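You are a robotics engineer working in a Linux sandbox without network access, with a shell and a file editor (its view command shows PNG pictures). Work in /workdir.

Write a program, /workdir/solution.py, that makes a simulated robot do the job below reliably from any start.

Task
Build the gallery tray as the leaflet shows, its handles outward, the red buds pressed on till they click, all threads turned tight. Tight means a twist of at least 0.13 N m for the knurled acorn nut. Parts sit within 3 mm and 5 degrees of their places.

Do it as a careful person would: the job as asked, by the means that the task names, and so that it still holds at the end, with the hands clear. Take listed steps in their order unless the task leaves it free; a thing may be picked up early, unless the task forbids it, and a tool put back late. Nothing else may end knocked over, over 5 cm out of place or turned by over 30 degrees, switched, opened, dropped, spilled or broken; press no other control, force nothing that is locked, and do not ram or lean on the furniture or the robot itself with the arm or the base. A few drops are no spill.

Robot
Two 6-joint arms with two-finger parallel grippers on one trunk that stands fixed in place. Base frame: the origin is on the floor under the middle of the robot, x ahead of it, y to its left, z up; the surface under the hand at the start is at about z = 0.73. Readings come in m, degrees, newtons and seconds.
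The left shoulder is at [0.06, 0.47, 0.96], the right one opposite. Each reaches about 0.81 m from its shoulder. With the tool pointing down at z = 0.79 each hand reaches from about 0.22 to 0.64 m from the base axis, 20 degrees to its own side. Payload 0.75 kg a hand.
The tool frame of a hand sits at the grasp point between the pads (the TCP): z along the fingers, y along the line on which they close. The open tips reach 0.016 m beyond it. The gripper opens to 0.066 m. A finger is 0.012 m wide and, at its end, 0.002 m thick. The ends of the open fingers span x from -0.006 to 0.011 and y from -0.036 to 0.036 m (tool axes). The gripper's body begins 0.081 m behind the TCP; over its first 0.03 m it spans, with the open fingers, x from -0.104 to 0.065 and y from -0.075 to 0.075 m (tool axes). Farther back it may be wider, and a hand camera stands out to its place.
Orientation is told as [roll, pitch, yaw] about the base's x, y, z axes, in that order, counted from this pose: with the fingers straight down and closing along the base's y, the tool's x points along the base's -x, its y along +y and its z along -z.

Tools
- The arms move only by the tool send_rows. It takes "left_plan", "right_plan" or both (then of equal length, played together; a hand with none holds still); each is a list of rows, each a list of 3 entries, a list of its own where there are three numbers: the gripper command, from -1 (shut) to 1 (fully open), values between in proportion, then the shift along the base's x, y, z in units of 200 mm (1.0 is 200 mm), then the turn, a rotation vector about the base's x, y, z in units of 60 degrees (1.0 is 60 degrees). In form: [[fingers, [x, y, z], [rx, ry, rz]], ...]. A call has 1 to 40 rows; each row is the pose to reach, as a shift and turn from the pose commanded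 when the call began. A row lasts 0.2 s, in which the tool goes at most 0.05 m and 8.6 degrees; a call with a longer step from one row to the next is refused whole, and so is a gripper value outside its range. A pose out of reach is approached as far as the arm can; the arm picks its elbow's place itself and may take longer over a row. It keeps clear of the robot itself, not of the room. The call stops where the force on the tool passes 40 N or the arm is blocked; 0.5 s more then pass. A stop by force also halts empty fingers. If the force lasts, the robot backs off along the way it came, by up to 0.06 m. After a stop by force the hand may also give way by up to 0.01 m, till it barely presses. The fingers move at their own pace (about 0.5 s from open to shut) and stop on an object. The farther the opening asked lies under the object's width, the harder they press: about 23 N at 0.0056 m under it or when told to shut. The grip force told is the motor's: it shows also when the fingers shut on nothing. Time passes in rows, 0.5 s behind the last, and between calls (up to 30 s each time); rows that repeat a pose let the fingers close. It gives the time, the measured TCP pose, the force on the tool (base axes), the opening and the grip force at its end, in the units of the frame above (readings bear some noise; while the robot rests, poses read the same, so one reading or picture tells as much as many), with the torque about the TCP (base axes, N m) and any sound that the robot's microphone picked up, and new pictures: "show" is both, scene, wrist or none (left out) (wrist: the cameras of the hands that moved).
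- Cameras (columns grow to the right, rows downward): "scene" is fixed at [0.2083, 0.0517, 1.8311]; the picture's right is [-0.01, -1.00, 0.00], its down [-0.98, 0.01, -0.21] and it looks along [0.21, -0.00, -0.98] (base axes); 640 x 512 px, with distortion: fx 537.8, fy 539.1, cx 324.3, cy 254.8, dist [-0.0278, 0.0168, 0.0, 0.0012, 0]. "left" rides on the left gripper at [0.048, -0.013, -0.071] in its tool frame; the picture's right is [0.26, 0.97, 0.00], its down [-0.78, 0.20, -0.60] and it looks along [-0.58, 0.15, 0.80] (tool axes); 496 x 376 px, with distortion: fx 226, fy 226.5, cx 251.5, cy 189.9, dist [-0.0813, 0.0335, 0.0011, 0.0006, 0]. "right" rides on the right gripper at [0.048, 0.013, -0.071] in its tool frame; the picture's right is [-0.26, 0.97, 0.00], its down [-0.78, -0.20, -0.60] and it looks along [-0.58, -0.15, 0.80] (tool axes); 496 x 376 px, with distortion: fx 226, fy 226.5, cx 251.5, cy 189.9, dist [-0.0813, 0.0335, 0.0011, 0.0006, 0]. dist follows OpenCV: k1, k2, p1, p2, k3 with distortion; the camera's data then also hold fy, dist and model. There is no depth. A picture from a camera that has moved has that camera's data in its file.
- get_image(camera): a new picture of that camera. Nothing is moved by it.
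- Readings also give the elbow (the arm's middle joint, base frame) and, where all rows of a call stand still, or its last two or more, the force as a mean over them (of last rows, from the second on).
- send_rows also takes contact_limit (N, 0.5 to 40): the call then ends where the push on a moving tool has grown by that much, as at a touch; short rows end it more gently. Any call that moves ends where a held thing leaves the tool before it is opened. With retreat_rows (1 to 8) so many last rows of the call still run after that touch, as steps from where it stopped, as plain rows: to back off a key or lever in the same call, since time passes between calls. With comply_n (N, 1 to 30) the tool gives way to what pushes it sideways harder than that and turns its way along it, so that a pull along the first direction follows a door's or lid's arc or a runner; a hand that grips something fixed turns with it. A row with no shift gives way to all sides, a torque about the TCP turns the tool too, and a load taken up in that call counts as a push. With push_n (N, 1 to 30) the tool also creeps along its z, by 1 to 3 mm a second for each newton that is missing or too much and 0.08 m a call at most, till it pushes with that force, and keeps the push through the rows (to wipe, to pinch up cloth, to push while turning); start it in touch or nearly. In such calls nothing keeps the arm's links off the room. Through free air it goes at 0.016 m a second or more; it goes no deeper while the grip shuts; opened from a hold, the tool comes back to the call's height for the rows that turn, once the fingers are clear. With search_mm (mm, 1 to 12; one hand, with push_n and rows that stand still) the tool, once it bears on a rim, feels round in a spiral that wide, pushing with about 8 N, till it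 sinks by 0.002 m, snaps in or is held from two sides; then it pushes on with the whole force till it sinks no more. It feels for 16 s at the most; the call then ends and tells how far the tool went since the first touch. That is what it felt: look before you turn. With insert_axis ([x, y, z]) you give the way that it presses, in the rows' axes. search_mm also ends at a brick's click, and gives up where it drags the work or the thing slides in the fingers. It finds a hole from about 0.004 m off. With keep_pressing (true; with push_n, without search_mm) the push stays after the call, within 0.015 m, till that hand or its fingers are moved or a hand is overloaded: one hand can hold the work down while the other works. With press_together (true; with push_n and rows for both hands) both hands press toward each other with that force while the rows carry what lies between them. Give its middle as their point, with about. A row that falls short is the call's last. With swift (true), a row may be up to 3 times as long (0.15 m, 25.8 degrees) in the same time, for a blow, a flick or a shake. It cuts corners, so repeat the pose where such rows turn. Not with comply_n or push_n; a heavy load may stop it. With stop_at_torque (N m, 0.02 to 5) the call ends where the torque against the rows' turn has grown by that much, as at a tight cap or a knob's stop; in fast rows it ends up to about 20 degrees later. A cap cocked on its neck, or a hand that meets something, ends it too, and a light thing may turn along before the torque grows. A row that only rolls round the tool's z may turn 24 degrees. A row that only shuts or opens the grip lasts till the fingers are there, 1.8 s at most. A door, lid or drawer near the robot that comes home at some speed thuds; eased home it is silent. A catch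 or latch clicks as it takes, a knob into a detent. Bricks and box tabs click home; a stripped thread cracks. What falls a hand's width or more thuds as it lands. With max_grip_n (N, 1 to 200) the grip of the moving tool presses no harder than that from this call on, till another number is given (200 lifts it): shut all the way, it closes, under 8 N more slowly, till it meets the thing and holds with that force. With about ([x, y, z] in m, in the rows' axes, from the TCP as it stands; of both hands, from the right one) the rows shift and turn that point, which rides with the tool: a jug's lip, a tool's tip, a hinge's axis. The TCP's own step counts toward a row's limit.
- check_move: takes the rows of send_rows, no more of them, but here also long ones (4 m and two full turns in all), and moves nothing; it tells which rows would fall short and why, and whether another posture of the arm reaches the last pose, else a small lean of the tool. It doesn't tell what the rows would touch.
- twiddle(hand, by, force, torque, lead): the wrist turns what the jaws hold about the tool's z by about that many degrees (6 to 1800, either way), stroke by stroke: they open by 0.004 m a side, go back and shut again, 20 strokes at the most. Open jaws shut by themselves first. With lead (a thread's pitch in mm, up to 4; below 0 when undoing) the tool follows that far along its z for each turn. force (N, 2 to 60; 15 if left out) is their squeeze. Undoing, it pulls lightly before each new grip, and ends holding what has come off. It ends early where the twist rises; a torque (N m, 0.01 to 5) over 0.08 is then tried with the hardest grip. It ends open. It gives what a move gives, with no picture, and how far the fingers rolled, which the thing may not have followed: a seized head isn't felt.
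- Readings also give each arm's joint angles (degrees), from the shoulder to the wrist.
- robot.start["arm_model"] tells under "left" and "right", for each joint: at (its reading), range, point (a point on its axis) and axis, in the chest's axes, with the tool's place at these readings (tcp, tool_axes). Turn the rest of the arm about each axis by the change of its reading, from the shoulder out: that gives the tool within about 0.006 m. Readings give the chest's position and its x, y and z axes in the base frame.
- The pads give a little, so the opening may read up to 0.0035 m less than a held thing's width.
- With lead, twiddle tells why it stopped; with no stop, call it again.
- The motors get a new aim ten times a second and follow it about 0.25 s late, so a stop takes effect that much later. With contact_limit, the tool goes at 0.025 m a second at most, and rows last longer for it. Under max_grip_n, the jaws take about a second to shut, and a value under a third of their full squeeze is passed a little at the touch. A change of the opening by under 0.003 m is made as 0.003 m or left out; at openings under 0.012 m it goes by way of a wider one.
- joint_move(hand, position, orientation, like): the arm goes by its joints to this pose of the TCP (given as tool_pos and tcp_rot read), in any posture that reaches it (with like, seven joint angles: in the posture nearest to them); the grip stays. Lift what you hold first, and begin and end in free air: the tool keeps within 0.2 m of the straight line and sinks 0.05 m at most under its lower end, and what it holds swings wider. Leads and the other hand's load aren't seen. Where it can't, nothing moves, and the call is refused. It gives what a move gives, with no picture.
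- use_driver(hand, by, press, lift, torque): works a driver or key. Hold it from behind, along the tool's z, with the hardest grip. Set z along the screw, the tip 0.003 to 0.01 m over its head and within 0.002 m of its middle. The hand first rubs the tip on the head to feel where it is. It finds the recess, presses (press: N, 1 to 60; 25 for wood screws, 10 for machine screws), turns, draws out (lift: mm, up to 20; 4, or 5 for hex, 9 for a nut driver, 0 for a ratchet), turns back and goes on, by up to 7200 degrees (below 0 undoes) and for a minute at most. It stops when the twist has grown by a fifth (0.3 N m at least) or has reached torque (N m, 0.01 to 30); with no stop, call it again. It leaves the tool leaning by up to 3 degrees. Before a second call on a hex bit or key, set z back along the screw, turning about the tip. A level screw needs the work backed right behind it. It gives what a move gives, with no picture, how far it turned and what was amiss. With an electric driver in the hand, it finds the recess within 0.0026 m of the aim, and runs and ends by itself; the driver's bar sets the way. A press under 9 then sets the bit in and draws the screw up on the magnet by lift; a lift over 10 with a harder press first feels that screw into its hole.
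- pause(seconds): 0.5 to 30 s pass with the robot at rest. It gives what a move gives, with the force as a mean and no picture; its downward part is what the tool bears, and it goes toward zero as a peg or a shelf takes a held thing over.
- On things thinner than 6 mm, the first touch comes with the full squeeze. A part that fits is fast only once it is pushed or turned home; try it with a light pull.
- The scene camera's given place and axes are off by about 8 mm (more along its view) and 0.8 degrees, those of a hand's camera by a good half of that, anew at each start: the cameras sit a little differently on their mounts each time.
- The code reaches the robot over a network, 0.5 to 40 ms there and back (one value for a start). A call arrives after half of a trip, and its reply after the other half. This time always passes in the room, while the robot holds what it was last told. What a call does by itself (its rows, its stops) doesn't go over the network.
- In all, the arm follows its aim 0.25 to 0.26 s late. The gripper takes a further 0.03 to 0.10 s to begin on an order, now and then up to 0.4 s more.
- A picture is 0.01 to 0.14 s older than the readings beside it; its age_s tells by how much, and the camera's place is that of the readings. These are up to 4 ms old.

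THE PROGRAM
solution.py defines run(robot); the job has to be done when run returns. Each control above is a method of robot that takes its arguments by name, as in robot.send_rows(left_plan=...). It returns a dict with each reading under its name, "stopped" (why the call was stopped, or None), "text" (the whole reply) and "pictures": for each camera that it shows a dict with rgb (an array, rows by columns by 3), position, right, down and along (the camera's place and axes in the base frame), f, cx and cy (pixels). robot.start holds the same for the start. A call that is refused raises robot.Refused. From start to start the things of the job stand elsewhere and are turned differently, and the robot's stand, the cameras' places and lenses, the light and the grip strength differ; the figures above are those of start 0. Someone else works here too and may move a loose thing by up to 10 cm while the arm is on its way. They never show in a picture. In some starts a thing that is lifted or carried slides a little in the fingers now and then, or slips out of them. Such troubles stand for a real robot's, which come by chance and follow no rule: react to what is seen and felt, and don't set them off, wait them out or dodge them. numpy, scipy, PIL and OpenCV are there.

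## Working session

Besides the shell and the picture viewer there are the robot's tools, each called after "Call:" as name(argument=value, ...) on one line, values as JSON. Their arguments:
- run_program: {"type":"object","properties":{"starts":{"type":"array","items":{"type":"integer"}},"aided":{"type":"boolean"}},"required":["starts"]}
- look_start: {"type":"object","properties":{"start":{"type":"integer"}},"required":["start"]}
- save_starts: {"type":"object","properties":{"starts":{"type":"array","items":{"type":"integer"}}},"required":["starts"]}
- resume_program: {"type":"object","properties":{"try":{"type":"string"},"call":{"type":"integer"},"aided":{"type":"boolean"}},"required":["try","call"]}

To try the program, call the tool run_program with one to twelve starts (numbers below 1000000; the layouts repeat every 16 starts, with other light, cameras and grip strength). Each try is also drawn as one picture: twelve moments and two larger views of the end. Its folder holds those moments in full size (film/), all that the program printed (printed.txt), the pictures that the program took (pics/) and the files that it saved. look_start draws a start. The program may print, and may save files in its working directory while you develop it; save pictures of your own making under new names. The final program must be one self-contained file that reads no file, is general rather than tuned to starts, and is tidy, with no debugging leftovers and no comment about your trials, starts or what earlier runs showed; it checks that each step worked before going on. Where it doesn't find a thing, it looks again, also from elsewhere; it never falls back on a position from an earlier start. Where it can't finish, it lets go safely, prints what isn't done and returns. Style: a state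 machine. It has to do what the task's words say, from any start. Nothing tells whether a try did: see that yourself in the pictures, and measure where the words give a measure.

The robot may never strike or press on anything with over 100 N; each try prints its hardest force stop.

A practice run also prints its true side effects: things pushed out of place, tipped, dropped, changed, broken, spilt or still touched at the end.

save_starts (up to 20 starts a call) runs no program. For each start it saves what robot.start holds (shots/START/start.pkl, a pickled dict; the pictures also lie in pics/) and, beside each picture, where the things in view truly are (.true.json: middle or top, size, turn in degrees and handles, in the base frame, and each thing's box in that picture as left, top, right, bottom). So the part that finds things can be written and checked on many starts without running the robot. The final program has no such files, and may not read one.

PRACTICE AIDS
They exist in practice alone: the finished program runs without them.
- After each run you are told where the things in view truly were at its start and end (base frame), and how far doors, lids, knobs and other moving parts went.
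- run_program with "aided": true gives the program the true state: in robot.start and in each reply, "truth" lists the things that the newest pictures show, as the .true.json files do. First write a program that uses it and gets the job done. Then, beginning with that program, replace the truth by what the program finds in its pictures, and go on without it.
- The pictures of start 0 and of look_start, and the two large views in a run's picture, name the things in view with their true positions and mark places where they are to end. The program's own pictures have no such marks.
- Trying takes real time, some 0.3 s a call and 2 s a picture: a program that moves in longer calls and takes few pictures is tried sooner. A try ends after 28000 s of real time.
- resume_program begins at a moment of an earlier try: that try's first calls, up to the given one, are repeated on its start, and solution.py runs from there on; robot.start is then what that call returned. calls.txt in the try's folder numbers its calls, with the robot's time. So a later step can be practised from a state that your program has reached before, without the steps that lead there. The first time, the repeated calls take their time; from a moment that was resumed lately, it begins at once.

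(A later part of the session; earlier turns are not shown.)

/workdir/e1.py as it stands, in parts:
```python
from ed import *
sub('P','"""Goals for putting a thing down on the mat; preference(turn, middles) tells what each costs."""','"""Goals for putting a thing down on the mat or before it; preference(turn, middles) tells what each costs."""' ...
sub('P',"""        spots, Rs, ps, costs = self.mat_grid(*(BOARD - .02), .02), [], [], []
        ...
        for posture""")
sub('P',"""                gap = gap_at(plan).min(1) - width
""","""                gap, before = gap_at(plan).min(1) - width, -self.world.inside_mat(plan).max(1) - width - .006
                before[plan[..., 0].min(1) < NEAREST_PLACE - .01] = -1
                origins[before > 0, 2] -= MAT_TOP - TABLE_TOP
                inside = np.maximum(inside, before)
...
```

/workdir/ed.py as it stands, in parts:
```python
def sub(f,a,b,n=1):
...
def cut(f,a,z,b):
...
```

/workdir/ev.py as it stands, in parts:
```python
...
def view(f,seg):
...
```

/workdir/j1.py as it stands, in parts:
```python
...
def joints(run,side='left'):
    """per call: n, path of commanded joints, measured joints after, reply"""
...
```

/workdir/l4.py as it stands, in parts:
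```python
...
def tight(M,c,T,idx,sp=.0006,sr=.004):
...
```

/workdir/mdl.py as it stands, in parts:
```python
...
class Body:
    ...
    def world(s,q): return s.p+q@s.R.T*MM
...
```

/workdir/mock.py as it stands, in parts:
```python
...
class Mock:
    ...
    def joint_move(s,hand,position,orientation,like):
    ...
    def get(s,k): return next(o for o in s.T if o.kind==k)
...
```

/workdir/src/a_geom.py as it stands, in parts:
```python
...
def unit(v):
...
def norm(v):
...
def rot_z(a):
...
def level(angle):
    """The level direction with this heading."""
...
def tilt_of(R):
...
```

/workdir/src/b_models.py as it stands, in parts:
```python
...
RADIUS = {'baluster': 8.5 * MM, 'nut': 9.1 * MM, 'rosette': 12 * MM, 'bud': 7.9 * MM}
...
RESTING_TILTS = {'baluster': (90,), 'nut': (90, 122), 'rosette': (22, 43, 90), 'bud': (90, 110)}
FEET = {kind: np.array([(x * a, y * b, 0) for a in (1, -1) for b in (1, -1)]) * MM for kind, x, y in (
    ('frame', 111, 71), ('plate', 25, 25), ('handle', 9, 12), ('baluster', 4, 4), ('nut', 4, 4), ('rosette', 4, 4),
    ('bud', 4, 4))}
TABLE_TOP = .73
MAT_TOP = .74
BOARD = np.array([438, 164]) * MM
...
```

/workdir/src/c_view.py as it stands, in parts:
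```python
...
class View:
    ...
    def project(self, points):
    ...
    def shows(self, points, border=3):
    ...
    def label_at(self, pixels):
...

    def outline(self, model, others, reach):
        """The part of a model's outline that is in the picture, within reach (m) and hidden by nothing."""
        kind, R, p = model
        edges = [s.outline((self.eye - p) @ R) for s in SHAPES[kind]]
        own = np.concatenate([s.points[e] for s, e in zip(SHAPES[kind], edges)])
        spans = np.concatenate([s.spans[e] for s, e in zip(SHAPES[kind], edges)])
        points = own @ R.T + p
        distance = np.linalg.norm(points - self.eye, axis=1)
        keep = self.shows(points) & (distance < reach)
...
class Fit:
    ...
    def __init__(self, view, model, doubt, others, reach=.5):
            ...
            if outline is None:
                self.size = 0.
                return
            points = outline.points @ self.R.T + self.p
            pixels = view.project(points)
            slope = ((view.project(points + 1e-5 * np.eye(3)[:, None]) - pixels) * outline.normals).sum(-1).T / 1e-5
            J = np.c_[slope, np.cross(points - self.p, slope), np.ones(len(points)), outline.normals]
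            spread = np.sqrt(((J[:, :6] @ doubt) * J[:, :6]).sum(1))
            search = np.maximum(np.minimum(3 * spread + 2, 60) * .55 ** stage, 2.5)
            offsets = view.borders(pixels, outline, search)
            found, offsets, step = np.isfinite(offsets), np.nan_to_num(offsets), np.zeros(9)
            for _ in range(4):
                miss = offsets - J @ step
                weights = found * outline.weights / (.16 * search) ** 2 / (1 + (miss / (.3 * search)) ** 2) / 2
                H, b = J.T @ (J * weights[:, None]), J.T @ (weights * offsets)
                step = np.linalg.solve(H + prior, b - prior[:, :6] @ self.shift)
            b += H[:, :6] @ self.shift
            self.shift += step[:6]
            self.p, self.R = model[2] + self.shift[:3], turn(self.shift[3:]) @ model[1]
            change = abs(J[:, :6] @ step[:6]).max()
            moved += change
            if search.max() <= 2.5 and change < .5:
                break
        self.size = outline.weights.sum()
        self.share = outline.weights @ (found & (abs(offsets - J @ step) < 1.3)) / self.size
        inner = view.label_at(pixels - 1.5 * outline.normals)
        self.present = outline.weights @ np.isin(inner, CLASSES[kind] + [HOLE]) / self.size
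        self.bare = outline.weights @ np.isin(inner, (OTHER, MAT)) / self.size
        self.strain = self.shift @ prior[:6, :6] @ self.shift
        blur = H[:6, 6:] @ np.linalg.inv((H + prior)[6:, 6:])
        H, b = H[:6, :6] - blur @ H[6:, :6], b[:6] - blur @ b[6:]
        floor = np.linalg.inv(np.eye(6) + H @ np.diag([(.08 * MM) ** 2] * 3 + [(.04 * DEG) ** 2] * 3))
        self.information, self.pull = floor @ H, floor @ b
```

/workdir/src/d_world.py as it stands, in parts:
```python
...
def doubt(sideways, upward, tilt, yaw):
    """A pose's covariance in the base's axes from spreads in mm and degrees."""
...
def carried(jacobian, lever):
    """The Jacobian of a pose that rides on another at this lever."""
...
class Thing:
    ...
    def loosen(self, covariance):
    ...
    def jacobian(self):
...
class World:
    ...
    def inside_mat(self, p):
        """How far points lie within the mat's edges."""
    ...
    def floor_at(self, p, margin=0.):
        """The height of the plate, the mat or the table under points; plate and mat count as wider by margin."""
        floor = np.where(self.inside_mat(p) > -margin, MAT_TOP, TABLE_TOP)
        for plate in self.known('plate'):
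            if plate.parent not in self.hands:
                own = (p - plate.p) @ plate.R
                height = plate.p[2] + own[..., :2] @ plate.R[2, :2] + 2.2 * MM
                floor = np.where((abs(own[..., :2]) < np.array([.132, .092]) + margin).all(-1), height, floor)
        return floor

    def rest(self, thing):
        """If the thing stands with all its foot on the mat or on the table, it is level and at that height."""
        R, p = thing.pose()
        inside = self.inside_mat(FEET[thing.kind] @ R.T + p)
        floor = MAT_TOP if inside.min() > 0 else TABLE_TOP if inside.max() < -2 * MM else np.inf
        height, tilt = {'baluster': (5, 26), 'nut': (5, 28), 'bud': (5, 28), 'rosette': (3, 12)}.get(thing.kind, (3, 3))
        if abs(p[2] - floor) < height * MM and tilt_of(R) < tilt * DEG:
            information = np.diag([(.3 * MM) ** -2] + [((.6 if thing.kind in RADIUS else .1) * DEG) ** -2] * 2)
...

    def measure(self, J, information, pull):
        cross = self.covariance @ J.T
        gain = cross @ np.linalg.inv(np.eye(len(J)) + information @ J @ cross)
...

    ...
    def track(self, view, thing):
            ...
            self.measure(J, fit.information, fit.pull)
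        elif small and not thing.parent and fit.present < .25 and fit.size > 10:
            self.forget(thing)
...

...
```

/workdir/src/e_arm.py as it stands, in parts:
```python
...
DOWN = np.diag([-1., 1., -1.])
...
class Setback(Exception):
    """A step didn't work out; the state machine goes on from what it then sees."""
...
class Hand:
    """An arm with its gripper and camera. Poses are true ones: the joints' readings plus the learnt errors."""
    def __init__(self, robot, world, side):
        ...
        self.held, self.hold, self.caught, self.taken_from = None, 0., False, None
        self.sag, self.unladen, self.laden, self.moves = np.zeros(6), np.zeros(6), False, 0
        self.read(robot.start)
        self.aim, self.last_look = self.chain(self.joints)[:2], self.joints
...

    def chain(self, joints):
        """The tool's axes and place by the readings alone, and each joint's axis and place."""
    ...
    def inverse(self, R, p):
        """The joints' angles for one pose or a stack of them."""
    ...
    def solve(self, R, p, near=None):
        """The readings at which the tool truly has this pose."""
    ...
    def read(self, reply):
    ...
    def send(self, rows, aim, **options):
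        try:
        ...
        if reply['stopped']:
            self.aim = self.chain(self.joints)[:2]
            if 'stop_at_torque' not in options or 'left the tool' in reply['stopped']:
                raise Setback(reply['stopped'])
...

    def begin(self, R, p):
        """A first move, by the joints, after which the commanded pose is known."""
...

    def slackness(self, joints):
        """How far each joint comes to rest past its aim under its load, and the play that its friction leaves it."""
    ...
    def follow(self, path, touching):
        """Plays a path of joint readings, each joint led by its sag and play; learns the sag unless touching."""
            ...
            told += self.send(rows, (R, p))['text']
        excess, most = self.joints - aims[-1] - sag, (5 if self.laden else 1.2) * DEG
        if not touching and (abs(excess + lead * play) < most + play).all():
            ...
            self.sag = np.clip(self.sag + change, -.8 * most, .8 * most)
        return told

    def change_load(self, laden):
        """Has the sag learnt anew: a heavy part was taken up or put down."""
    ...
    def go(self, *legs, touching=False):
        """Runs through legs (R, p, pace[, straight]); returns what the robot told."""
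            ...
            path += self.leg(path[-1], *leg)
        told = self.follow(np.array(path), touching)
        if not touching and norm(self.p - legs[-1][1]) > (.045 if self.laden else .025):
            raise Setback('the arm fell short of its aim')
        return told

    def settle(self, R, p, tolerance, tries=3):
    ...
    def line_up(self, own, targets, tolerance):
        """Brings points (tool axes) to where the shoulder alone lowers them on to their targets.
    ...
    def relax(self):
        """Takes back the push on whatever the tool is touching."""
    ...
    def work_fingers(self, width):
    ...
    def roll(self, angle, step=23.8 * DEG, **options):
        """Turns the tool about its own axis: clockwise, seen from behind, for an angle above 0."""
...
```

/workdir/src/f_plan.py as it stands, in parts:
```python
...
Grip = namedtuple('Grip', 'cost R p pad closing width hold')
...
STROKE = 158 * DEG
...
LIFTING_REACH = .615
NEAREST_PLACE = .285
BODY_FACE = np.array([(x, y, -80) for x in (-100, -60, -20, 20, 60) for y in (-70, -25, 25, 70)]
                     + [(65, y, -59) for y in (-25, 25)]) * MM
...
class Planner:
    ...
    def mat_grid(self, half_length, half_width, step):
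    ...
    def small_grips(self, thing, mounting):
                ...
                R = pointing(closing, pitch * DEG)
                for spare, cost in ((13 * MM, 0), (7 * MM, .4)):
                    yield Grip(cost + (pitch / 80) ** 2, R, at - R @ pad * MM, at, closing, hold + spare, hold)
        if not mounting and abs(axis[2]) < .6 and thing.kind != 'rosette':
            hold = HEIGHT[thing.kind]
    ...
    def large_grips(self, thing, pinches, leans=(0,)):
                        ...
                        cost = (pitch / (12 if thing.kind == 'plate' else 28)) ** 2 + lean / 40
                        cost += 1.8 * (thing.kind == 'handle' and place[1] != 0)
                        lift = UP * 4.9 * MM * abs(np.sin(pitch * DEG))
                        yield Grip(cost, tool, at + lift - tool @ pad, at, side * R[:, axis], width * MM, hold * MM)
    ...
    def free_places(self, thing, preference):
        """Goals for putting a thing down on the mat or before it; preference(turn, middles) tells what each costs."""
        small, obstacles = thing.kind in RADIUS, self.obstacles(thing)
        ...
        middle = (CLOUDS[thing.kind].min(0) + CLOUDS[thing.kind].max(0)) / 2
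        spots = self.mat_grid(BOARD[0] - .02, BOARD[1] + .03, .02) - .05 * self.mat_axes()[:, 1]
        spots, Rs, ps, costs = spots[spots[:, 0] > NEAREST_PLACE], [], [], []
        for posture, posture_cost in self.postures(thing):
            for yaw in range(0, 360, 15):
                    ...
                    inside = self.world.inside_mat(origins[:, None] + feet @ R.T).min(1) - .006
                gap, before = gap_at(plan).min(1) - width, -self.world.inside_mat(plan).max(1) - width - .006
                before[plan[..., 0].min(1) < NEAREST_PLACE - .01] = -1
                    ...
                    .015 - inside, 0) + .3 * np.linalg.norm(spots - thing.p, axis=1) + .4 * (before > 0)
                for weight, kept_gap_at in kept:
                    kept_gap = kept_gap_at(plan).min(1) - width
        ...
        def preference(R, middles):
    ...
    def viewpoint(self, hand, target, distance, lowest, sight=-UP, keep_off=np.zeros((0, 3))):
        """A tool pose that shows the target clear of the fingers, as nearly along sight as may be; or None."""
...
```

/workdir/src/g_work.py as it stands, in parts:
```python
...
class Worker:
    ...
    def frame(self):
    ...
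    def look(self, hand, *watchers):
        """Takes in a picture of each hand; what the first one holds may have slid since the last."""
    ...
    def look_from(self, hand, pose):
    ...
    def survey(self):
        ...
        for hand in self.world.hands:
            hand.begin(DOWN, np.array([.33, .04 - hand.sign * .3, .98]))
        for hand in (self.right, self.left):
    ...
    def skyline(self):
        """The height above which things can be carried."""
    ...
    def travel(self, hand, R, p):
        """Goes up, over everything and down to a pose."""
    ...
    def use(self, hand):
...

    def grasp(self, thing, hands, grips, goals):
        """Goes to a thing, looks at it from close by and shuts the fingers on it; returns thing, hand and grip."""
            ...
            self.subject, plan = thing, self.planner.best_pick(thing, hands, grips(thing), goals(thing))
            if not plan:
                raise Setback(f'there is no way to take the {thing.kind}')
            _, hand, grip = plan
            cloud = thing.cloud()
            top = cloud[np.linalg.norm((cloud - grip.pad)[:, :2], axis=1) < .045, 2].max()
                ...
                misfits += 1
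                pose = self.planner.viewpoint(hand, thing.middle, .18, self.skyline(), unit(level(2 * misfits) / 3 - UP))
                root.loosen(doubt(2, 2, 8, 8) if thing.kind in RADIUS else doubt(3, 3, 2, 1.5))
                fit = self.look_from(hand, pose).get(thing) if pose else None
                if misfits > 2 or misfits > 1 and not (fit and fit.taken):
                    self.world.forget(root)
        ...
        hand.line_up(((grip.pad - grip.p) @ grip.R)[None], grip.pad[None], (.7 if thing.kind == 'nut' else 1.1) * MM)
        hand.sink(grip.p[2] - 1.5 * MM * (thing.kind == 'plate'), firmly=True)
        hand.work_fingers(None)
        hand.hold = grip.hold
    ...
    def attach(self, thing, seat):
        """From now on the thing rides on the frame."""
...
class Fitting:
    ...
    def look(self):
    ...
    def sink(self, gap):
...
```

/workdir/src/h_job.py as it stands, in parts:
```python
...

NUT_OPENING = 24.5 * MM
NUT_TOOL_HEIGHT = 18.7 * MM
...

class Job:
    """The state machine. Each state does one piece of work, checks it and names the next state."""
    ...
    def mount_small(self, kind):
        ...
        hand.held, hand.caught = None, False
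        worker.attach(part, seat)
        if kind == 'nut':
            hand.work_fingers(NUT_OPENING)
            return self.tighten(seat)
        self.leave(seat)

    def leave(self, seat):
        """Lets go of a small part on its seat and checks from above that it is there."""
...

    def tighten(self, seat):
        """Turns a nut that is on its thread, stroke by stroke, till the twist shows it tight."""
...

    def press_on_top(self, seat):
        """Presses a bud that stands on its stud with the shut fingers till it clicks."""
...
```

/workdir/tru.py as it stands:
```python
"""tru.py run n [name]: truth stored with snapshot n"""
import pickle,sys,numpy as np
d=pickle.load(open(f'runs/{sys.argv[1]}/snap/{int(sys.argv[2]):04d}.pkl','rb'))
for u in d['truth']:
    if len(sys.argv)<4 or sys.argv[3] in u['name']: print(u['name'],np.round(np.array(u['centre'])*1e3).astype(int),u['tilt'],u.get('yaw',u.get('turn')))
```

```bash
cd /workdir
cat > /tmp/e2.py <<'E'
from ed import *
# --- arm
sub(A,'''        self.sag, self.unladen, self.laden, self.moves = np.zeros(6), np.zeros(6), False, 0
''','''        self.sag, self.unladen, self.laden, self.moves, self.adrift = np.zeros(6), np.zeros(6), False, 0, True
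''')
sub(A,'''            self.aim = self.chain(self.joints)[:2]
            if''','''            self.aim, self.adrift = self.chain(self.joints)[:2], True
            if''')
cut(A,'    def begin(self','    def slackness','''    def command(self, R, p):
        """Moves by the joints, after which the commanded pose is known; rows only add to it, and a stop upsets it."""
        angles = Rotation.from_matrix(R @ DOWN).as_euler('xyz', degrees=True)
        posture = np.insert(self.inverse(R, p) / DEG, 2, 0)
        try:
            reply = self.robot.joint_move(hand=self.side, position=p.tolist(), orientation=angles.tolist(),
                                          like=posture.tolist())
        except self.robot.Refused:
            return
        self.read(reply)
        self.aim, self.adrift = (self.chain(self.joints)[:2], True) if reply['stopped'] else ((R, p), False)
        if not self.laden:
            self.sag, self.moves = np.zeros(6), 1

''')
cut(A,'        excess, most = self.joints - aims[-1]','    def change_load','''        if not touching and not self.adrift:
            self.learn_sag(self.joints - aims[-1] - sag, lead, play)
        return told

    def learn_sag(self, excess, lead, play):
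        """Takes in how far the joints rest off their aims; too much means that the commanded pose isn't as thought."""
        led, most = abs(lead) == 1, (4 if self.laden else 1.2) * DEG
        change = excess + np.where(led, lead * play, -np.clip(excess, -1.2 * play - .1 * DEG, 1.2 * play + .1 * DEG))
        if self.moves > 5 and not self.laden and abs((self.sag + change) * [1, 1, 1, .5, 1, .5]).max() > .7 * DEG:
            self.adrift = True
            return
        self.moves += 1
        if abs(change).max() < 1.3 * most:
            self.sag = np.clip(self.sag + change / np.where(led, min(self.moves, 3), 1), -most, most)

''')
sub(A,'''        told = self.follow(np.array(path), touching)
        if not touching and norm''','''        told = self.follow(np.array(path), touching)
        if self.adrift and not touching:
            self.command(*self.aim)
        if not touching and norm''')
sub(G,'hand.begin(DOWN','hand.command(DOWN')
sub(A,'''        return told

    def pushing''','''        return told

    def pushing''')
# --- view
sub(V,'''            search = np.maximum(np.minimum(3 * spread + 2, 60) * .55 ** stage, 2.5)
''','''            close = max(1.3, .85 * MM * view.focal[0] / np.linalg.norm(points - view.eye, axis=1).mean())
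            least = 1.2 + close
            search = np.maximum(np.minimum(3 * spread + 2, 60) * .55 ** stage, least)
''')
sub(V,'if search.max() <= 2.5 and','if search.max() <= least and')
sub(V,'(abs(offsets - J @ step) < 1.3))','(abs(offsets - J @ step) < close))')
sub(V,'''    def outline(self, model, others, reach):''','''    def misses(self, points):
        """Whether these points lie near and in plain view, above the gripper, with nothing there but the ground."""
        pixels = self.project(points)
        plain = self.shows(points) & (pixels[:, 1] < self.size[1] / 2) & (norm(points[0] - self.eye) < .28)
        return np.mean(plain & np.isin(self.label_at(pixels), (OTHER, MAT, FLOOR))) > .75

    def outline(self, model, others, reach):''')
# --- world
sub(W,'''fit.present < .25 and fit.size > 10:''','''view.misses(thing.cloud()):''')
sub(W,'''                floor = np.where((abs(own[..., :2]) < np.array([.132, .092]) + margin).all(-1), height, floor)
''','''                within = (np.array([.132, .092]) - abs(own[..., :2])).min(-1)
                floor = np.where(within > np.where(p[..., 2] > height - .01, -margin, .009), height, floor)
''')
cut(W,'    def rest(self','    def measure','''    def ground(self, points):
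        """The height of the mat or the table if all these points are over the one or the other."""
        inside = self.inside_mat(points)
        return MAT_TOP if inside.min() > 0 else TABLE_TOP if inside.max() < -2 * MM else np.inf

    def rest(self, thing):
        """If the thing stands or lies wholly on the mat or on the table, it has a resting tilt and that height."""
        R, p = thing.pose()
        floor, J = self.ground(FEET[thing.kind] @ R.T + p), thing.jacobian()
        height, tilt = {'baluster': (5, 26), 'nut': (5, 28), 'bud': (5, 28), 'rosette': (3, 12)}.get(thing.kind, (3, 3))
        if abs(p[2] - floor) < height * MM and tilt_of(R) < tilt * DEG:
            information = np.diag([(.3 * MM) ** -2] + [((.6 if thing.kind in RADIUS else .1) * DEG) ** -2] * 2)
            self.measure(J[2:5], information, information @ [floor - p[2], *np.cross(R[:, 2], UP)[:2]])
        elif thing.kind in ('baluster', 'nut', 'bud'):
            cloud = thing.cloud()
            lowest = cloud[cloud[:, 2].argmin()]
            drop = lowest[2] - self.ground(np.array([thing.middle + side * .008 * R[:, 2] for side in (1, -1)]))
            lean = min(np.array(RESTING_TILTS[thing.kind]) * DEG - tilt_of(R), key=abs)
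            if abs(drop) < 7 * MM and abs(lean) < 17 * DEG:
                rows = np.array([carried(J, lowest - p)[2], unit(np.cross(UP, R[:, 2])) @ J[3:]])
                information = np.diag([(1 * MM) ** -2, ((3 if thing.kind == 'baluster' else 8) * DEG) ** -2])
                self.measure(rows, information, information @ [-drop, lean])

''')
sub(W,'''        height, tilt = {'baluster': (5, 26), 'nut': (5, 28), 'bud': (5, 28), 'rosette': (3, 12)}.get(thing.kind, (3, 3))
        if abs(p[2] - floor) < height * MM and''','''        height, tilt = {'baluster': (5, 26), 'nut': (5, 28), 'bud': (5, 28), 'rosette': (3, 12)}.get(thing.kind, (3, 3))
        if abs(p[2] - floor) < height * MM and''')
# --- planner
sub(P,'NEAREST_PLACE = .285\n','')
sub(P,'on the mat or before it; preference','on the mat; preference')
cut(P,'        spots = self.mat_grid(BOARD[0] - .02, BOARD[1] + .03','        for posture, posture_cost','''        spots, Rs, ps, costs = self.mat_grid(*(BOARD - .018), .02), [], [], []
''')
cut(P,'                gap, before = gap_at(plan)','                for weight, kept_gap_at','''                gap = gap_at(plan).min(1) - width
                cost = posture_cost + preference(R, spots) + 25 * np.maximum(.03 - gap, 0) + 20 * np.maximum(
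                    .015 - inside, 0) + .3 * np.linalg.norm(spots - thing.p, axis=1)
''')
sub(P,'''                for spare, cost in ((13 * MM, 0), (7 * MM, .4)):
                    yield Grip(cost + (pitch / 80) ** 2, R, at - R @ pad * MM, at, closing, hold + spare, hold)
''','''                for spare, edge, cost in ((13, 0, 0), (7, 0, .4), (7, 3.5, .8))[:2 if mounting else 3]:
                    p = at - R @ (pad - np.array([edge, 0, 0])) * MM
                    yield Grip(cost + (pitch / 80) ** 2, R, p, at, closing, hold + spare * MM, hold)
''')
sub(P,'''                        cost += 1.8 * (thing.kind == 'handle' and place[1] != 0)
''','''                        cost += 1.8 * (thing.kind == 'handle' and place[1] != 0 or thing.kind == 'rail' and axis == 0)
''')
# --- worker
sub(G,'''            if not plan:
                raise Setback(f'there is no way to take the {thing.kind}')
''','''            if not plan:
                self.look_again(thing, thing.failures)
                raise Setback(f'there is no way to take the {thing.kind}')
''')
sub(G,'''                pose = self.planner.viewpoint(hand, thing.middle, .18, self.skyline(), unit(level(2 * misfits) / 3 - UP))
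                root.loosen(doubt(2, 2, 8, 8) if thing.kind in RADIUS else doubt(3, 3, 2, 1.5))
                fit = self.look_from(hand, pose).get(thing) if pose else None
''','''                fit = self.look_again(thing, misfits)
''')
sub(G,'''    def grasp(self, thing''','''    def look_again(self, thing, count):
        """Doubts what is known of a thing and looks at it, from another side for each count; returns its fit."""
        (thing.parent or thing).loosen(doubt(2, 2, 8, 8) if thing.kind in RADIUS else doubt(3, 3, 2, 1.5))
        for hand in sorted(self.world.hands, key=lambda h: norm(h.shoulder - thing.p) + .2 * (h in self.parked)):
            pose = self.planner.viewpoint(hand, thing.middle, .18, self.skyline(), unit(level(2 * count) / 3 - UP))
            if pose:
                return self.look_from(hand, pose).get(thing)
        return None

    def grasp(self, thing''')
sub(G,'''        hand.sink(grip.p[2] - 1.5 * MM * (thing.kind == 'plate'), firmly=True)
''','''        height = grip.p[2] - 1.5 * MM * (thing.kind == 'plate')
        hand.sink(height, firmly=True)
        if hand.p[2] > height + 1.2 * MM:
            hand.relax()
''')
# --- job
cut(J,'NUT_OPENING =','class Job','''NUT_OPENING = 26 * MM
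# The point of the tool that is set on the nut's axis, at the height of its seat.
NUT_HOLD = np.array([1, 0, 23.2]) * MM
PITCH = 1 * MM
TIGHT, AMPLY_TIGHT = .145, .2


''')
sub(J,'''        worker.attach(part, seat)
        if kind == 'nut':
            hand.work_fingers(NUT_OPENING)
            return self.tighten(seat)
''','''        worker.attach(part, seat)
        if kind == 'nut':
            part.own_p = part.own_p + 5 * PITCH * UP
            return self.tighten(seat)
''')
cut(J,'    def tighten(self','    def press_on_top','''    def regrip(self, seat):
        """Turns the open fingers back, above the handle's loop, and shuts them on the nut; returns the idle twist."""
        hand, worker = self.hand, self.worker

        def pose():
            R, p = worker.frame.R @ DOWN, worker.frame.p + worker.frame.R @ seat.p
            R = R @ rot_z(hand.solve(R, p)[5] - STROKE)
            return R, p - R @ NUT_HOLD, p

        R, p, base = pose()
        hand.work_fingers(NUT_OPENING)
        if norm(hand.p - p) < .012:
            hand.go((hand.R, np.r_[p[:2], p[2] + 9 * MM], .006))
        else:
            worker.use(hand)
            worker.travel(hand, R @ rot_z(20 * DEG), p + .022 * UP)
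        hand.roll(hand.joints[5] - STROKE)
        idle = np.clip(-hand.twist, .05, .1)
        seat.part.loosen(doubt(0, .7, 0, 0))
        worker.frame.loosen(doubt(.6, 0, 0, .3))
        worker.look(hand)
        R, p, base = pose()
        hand.settle(R, p + 8 * MM * UP, 3 * MM, 2)
        hand.line_up(NUT_HOLD[None], base[None], .6 * MM)
        hand.sink(p[2], firmly=True)
        if hand.p[2] > p[2] + 3 * MM:
            raise Setback('the fingers do not get down beside the nut')
        hand.work_fingers(None)
        return idle

    def tighten(self, seat):
        """Turns a nut that is on its thread, stroke by stroke, till the twist shows it tight."""
        hand, nut, idle = self.hand, seat.part, []
        for _ in range(12):
            idle.append(self.regrip(seat))
            if hand.opening < 14 * MM:
                break
            start, twists = hand.joints[5], [0]
            if hand.roll(start + STROKE, stop_at_torque=.09)['stopped'] or hand.twist > np.mean(idle) + .09:
                if hand.adrift:
                    hand.relax()
                while len(twists) < 7 and max(twists) < AMPLY_TIGHT and hand.joints[5] > -STROKE - 4 * DEG:
                    hand.roll(6 * DEG, 3 * DEG)
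                    twists.append(hand.twist - np.mean(idle))
            height = max(nut.own_p[2] - PITCH * (start - hand.joints[5]) / (2 * np.pi), seat.p[2])
            nut.own_p = np.r_[nut.own_p[:2], height]
            seat.fast = max(twists) > (TIGHT if len(twists) == 7 else AMPLY_TIGHT)
            if seat.fast:
                break
        self.leave(seat)

''')
E
python /tmp/e2.py && python build.py && python ev.py '035_start*' 3 | grep "near\|on "; cat mall.sh; grep -n "joint_move" -A8 mock.py | head -30
```

```text
436949 v/w4.pkl
plate    held  near n   8 share 0.81 <.5:0.00 present<.25:0.000 bare>.6:0.000 shift 0.6
plate    on    far  n 100 share 0.87 <.5:0.05 present<.25:0.010 bare>.6:0.010 shift 0.7
rail     held  near n   8 share 0.85 <.5:0.00 present<.25:0.000 bare>.6:0.000 shift 0.5
rail     on    far  n  24 share 0.65 <.5:0.25 present<.25:0.000 bare>.6:0.000 shift 0.6
handle   loose near n   9 share 0.76 <.5:0.00 present<.25:0.000 bare>.6:0.000 shift 0.4
handle   held  near n  14 share 0.78 <.5:0.07 present<.25:0.000 bare>.6:0.000 shift 0.2
handle   on    far  n  14 share 0.33 <.5:0.71 present<.25:0.286 bare>.6:0.000 shift 0.9
baluster loose near n  22 share 0.94 <.5:0.05 present<.25:0.000 bare>.6:0.000 shift 1.0
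baluster held  near n  27 share 0.98 <.5:0.04 present<.25:0.000 bare>.6:0.000 shift 0.3
baluster on    far  n 106 share 0.75 <.5:0.15 present<.25:0.075 bare>.6:0.000 shift 1.0
nut      loose near n  16 share 0.95 <.5:0.00 present<.25:0.000 bare>.6:0.000 shift 0.8
nut      held  near n  10 share 0.69 <.5:0.10 present<.25:0.100 bare>.6:0.000 shift 1.0
bud      loose near n   9 share 0.97 <.5:0.00 present<.25:0.000 bare>.6:0.000 shift 0.6
#!/bin/bash
# mock on layouts given (default all), two at a time
L=${@:-$(seq 16 31)}; echo $L | tr ' ' '\n' | CFG='{"steps":0}' xargs -P2 -I{} sh -c 'python mock.py {} > mk/o{}.txt 2>&1'
for i in $L; do cat mk/o$i.txt | grep -v "^\[\]\|The tray is built\|(call" | cut -c1-200 | head -${N:-12}; done
39:    def joint_move(s,hand,position,orientation,like):
40-        a=s.A[hand];a.cmd=Rotation.from_euler('xyz',orientation,degrees=True).as_matrix()@DOWN,np.array(position);a.q=a.inverse(*a.cmd);return s.reply()
41-    def get(s,k): return next(o for o in s.T if o.kind==k)
42-    def say(s,key,*a):
43-        if key not in s.told: s.told.add(key);dev.PX.log('MOCK',*a);print('  MOCK',dev.PX.n,*a)
44-    def floor(s,p): m=s.T[0];return np.where((abs((p-m.p)@m.R)[...,:2]<BOARD).all(-1),.74,.73)
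45-    def stack(s,k):
46-        return 22+sum({'plate':2.2,'baluster':29.9,'rail':8,'handle':8,'rosette':8}.get(o.kind,0) for o in s.T if o.on is not None and k in o.on and not o.by)
47-    def studs(s,o):
```

```bash
cd /workdir; tail -n 5 v/w5.log; ls -la v/w5.pkl v/current; cat v/current; ps aux | grep -E "train|mock" | head; wc -l src/*
```

```text
1350 0.2 [0.5753 0.7864] 203 [94 47 37 26]
1626 0.25 [0.5705 0.7876] 201 [92 48 37 25]
1900 0.3 [0.5551 0.7952] 203 [82 47 43 32]
2247 0.35 [0.5773 0.7873] 210 [84 54 43 30]
2581 0.4 [0.5508 0.7959] 211 [105  52  29  26]
-rw-r--r-- 1 agent agent       9 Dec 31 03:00 v/current
-rw-r--r-- 1 agent agent 1272684 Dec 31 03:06 v/w5.pkl
v/w4.pkl
agent    11920  0.0  0.0   4320  2672 ?        S    03:06   0:00 grep -E train|mock
    68 src/a_geom.py
   160 src/b_models.py
   221 src/c_view.py
   416 src/d_world.py
   363 src/e_arm.py
   454 src/f_plan.py
   499 src/g_work.py
   284 src/h_job.py
  2465 total
```

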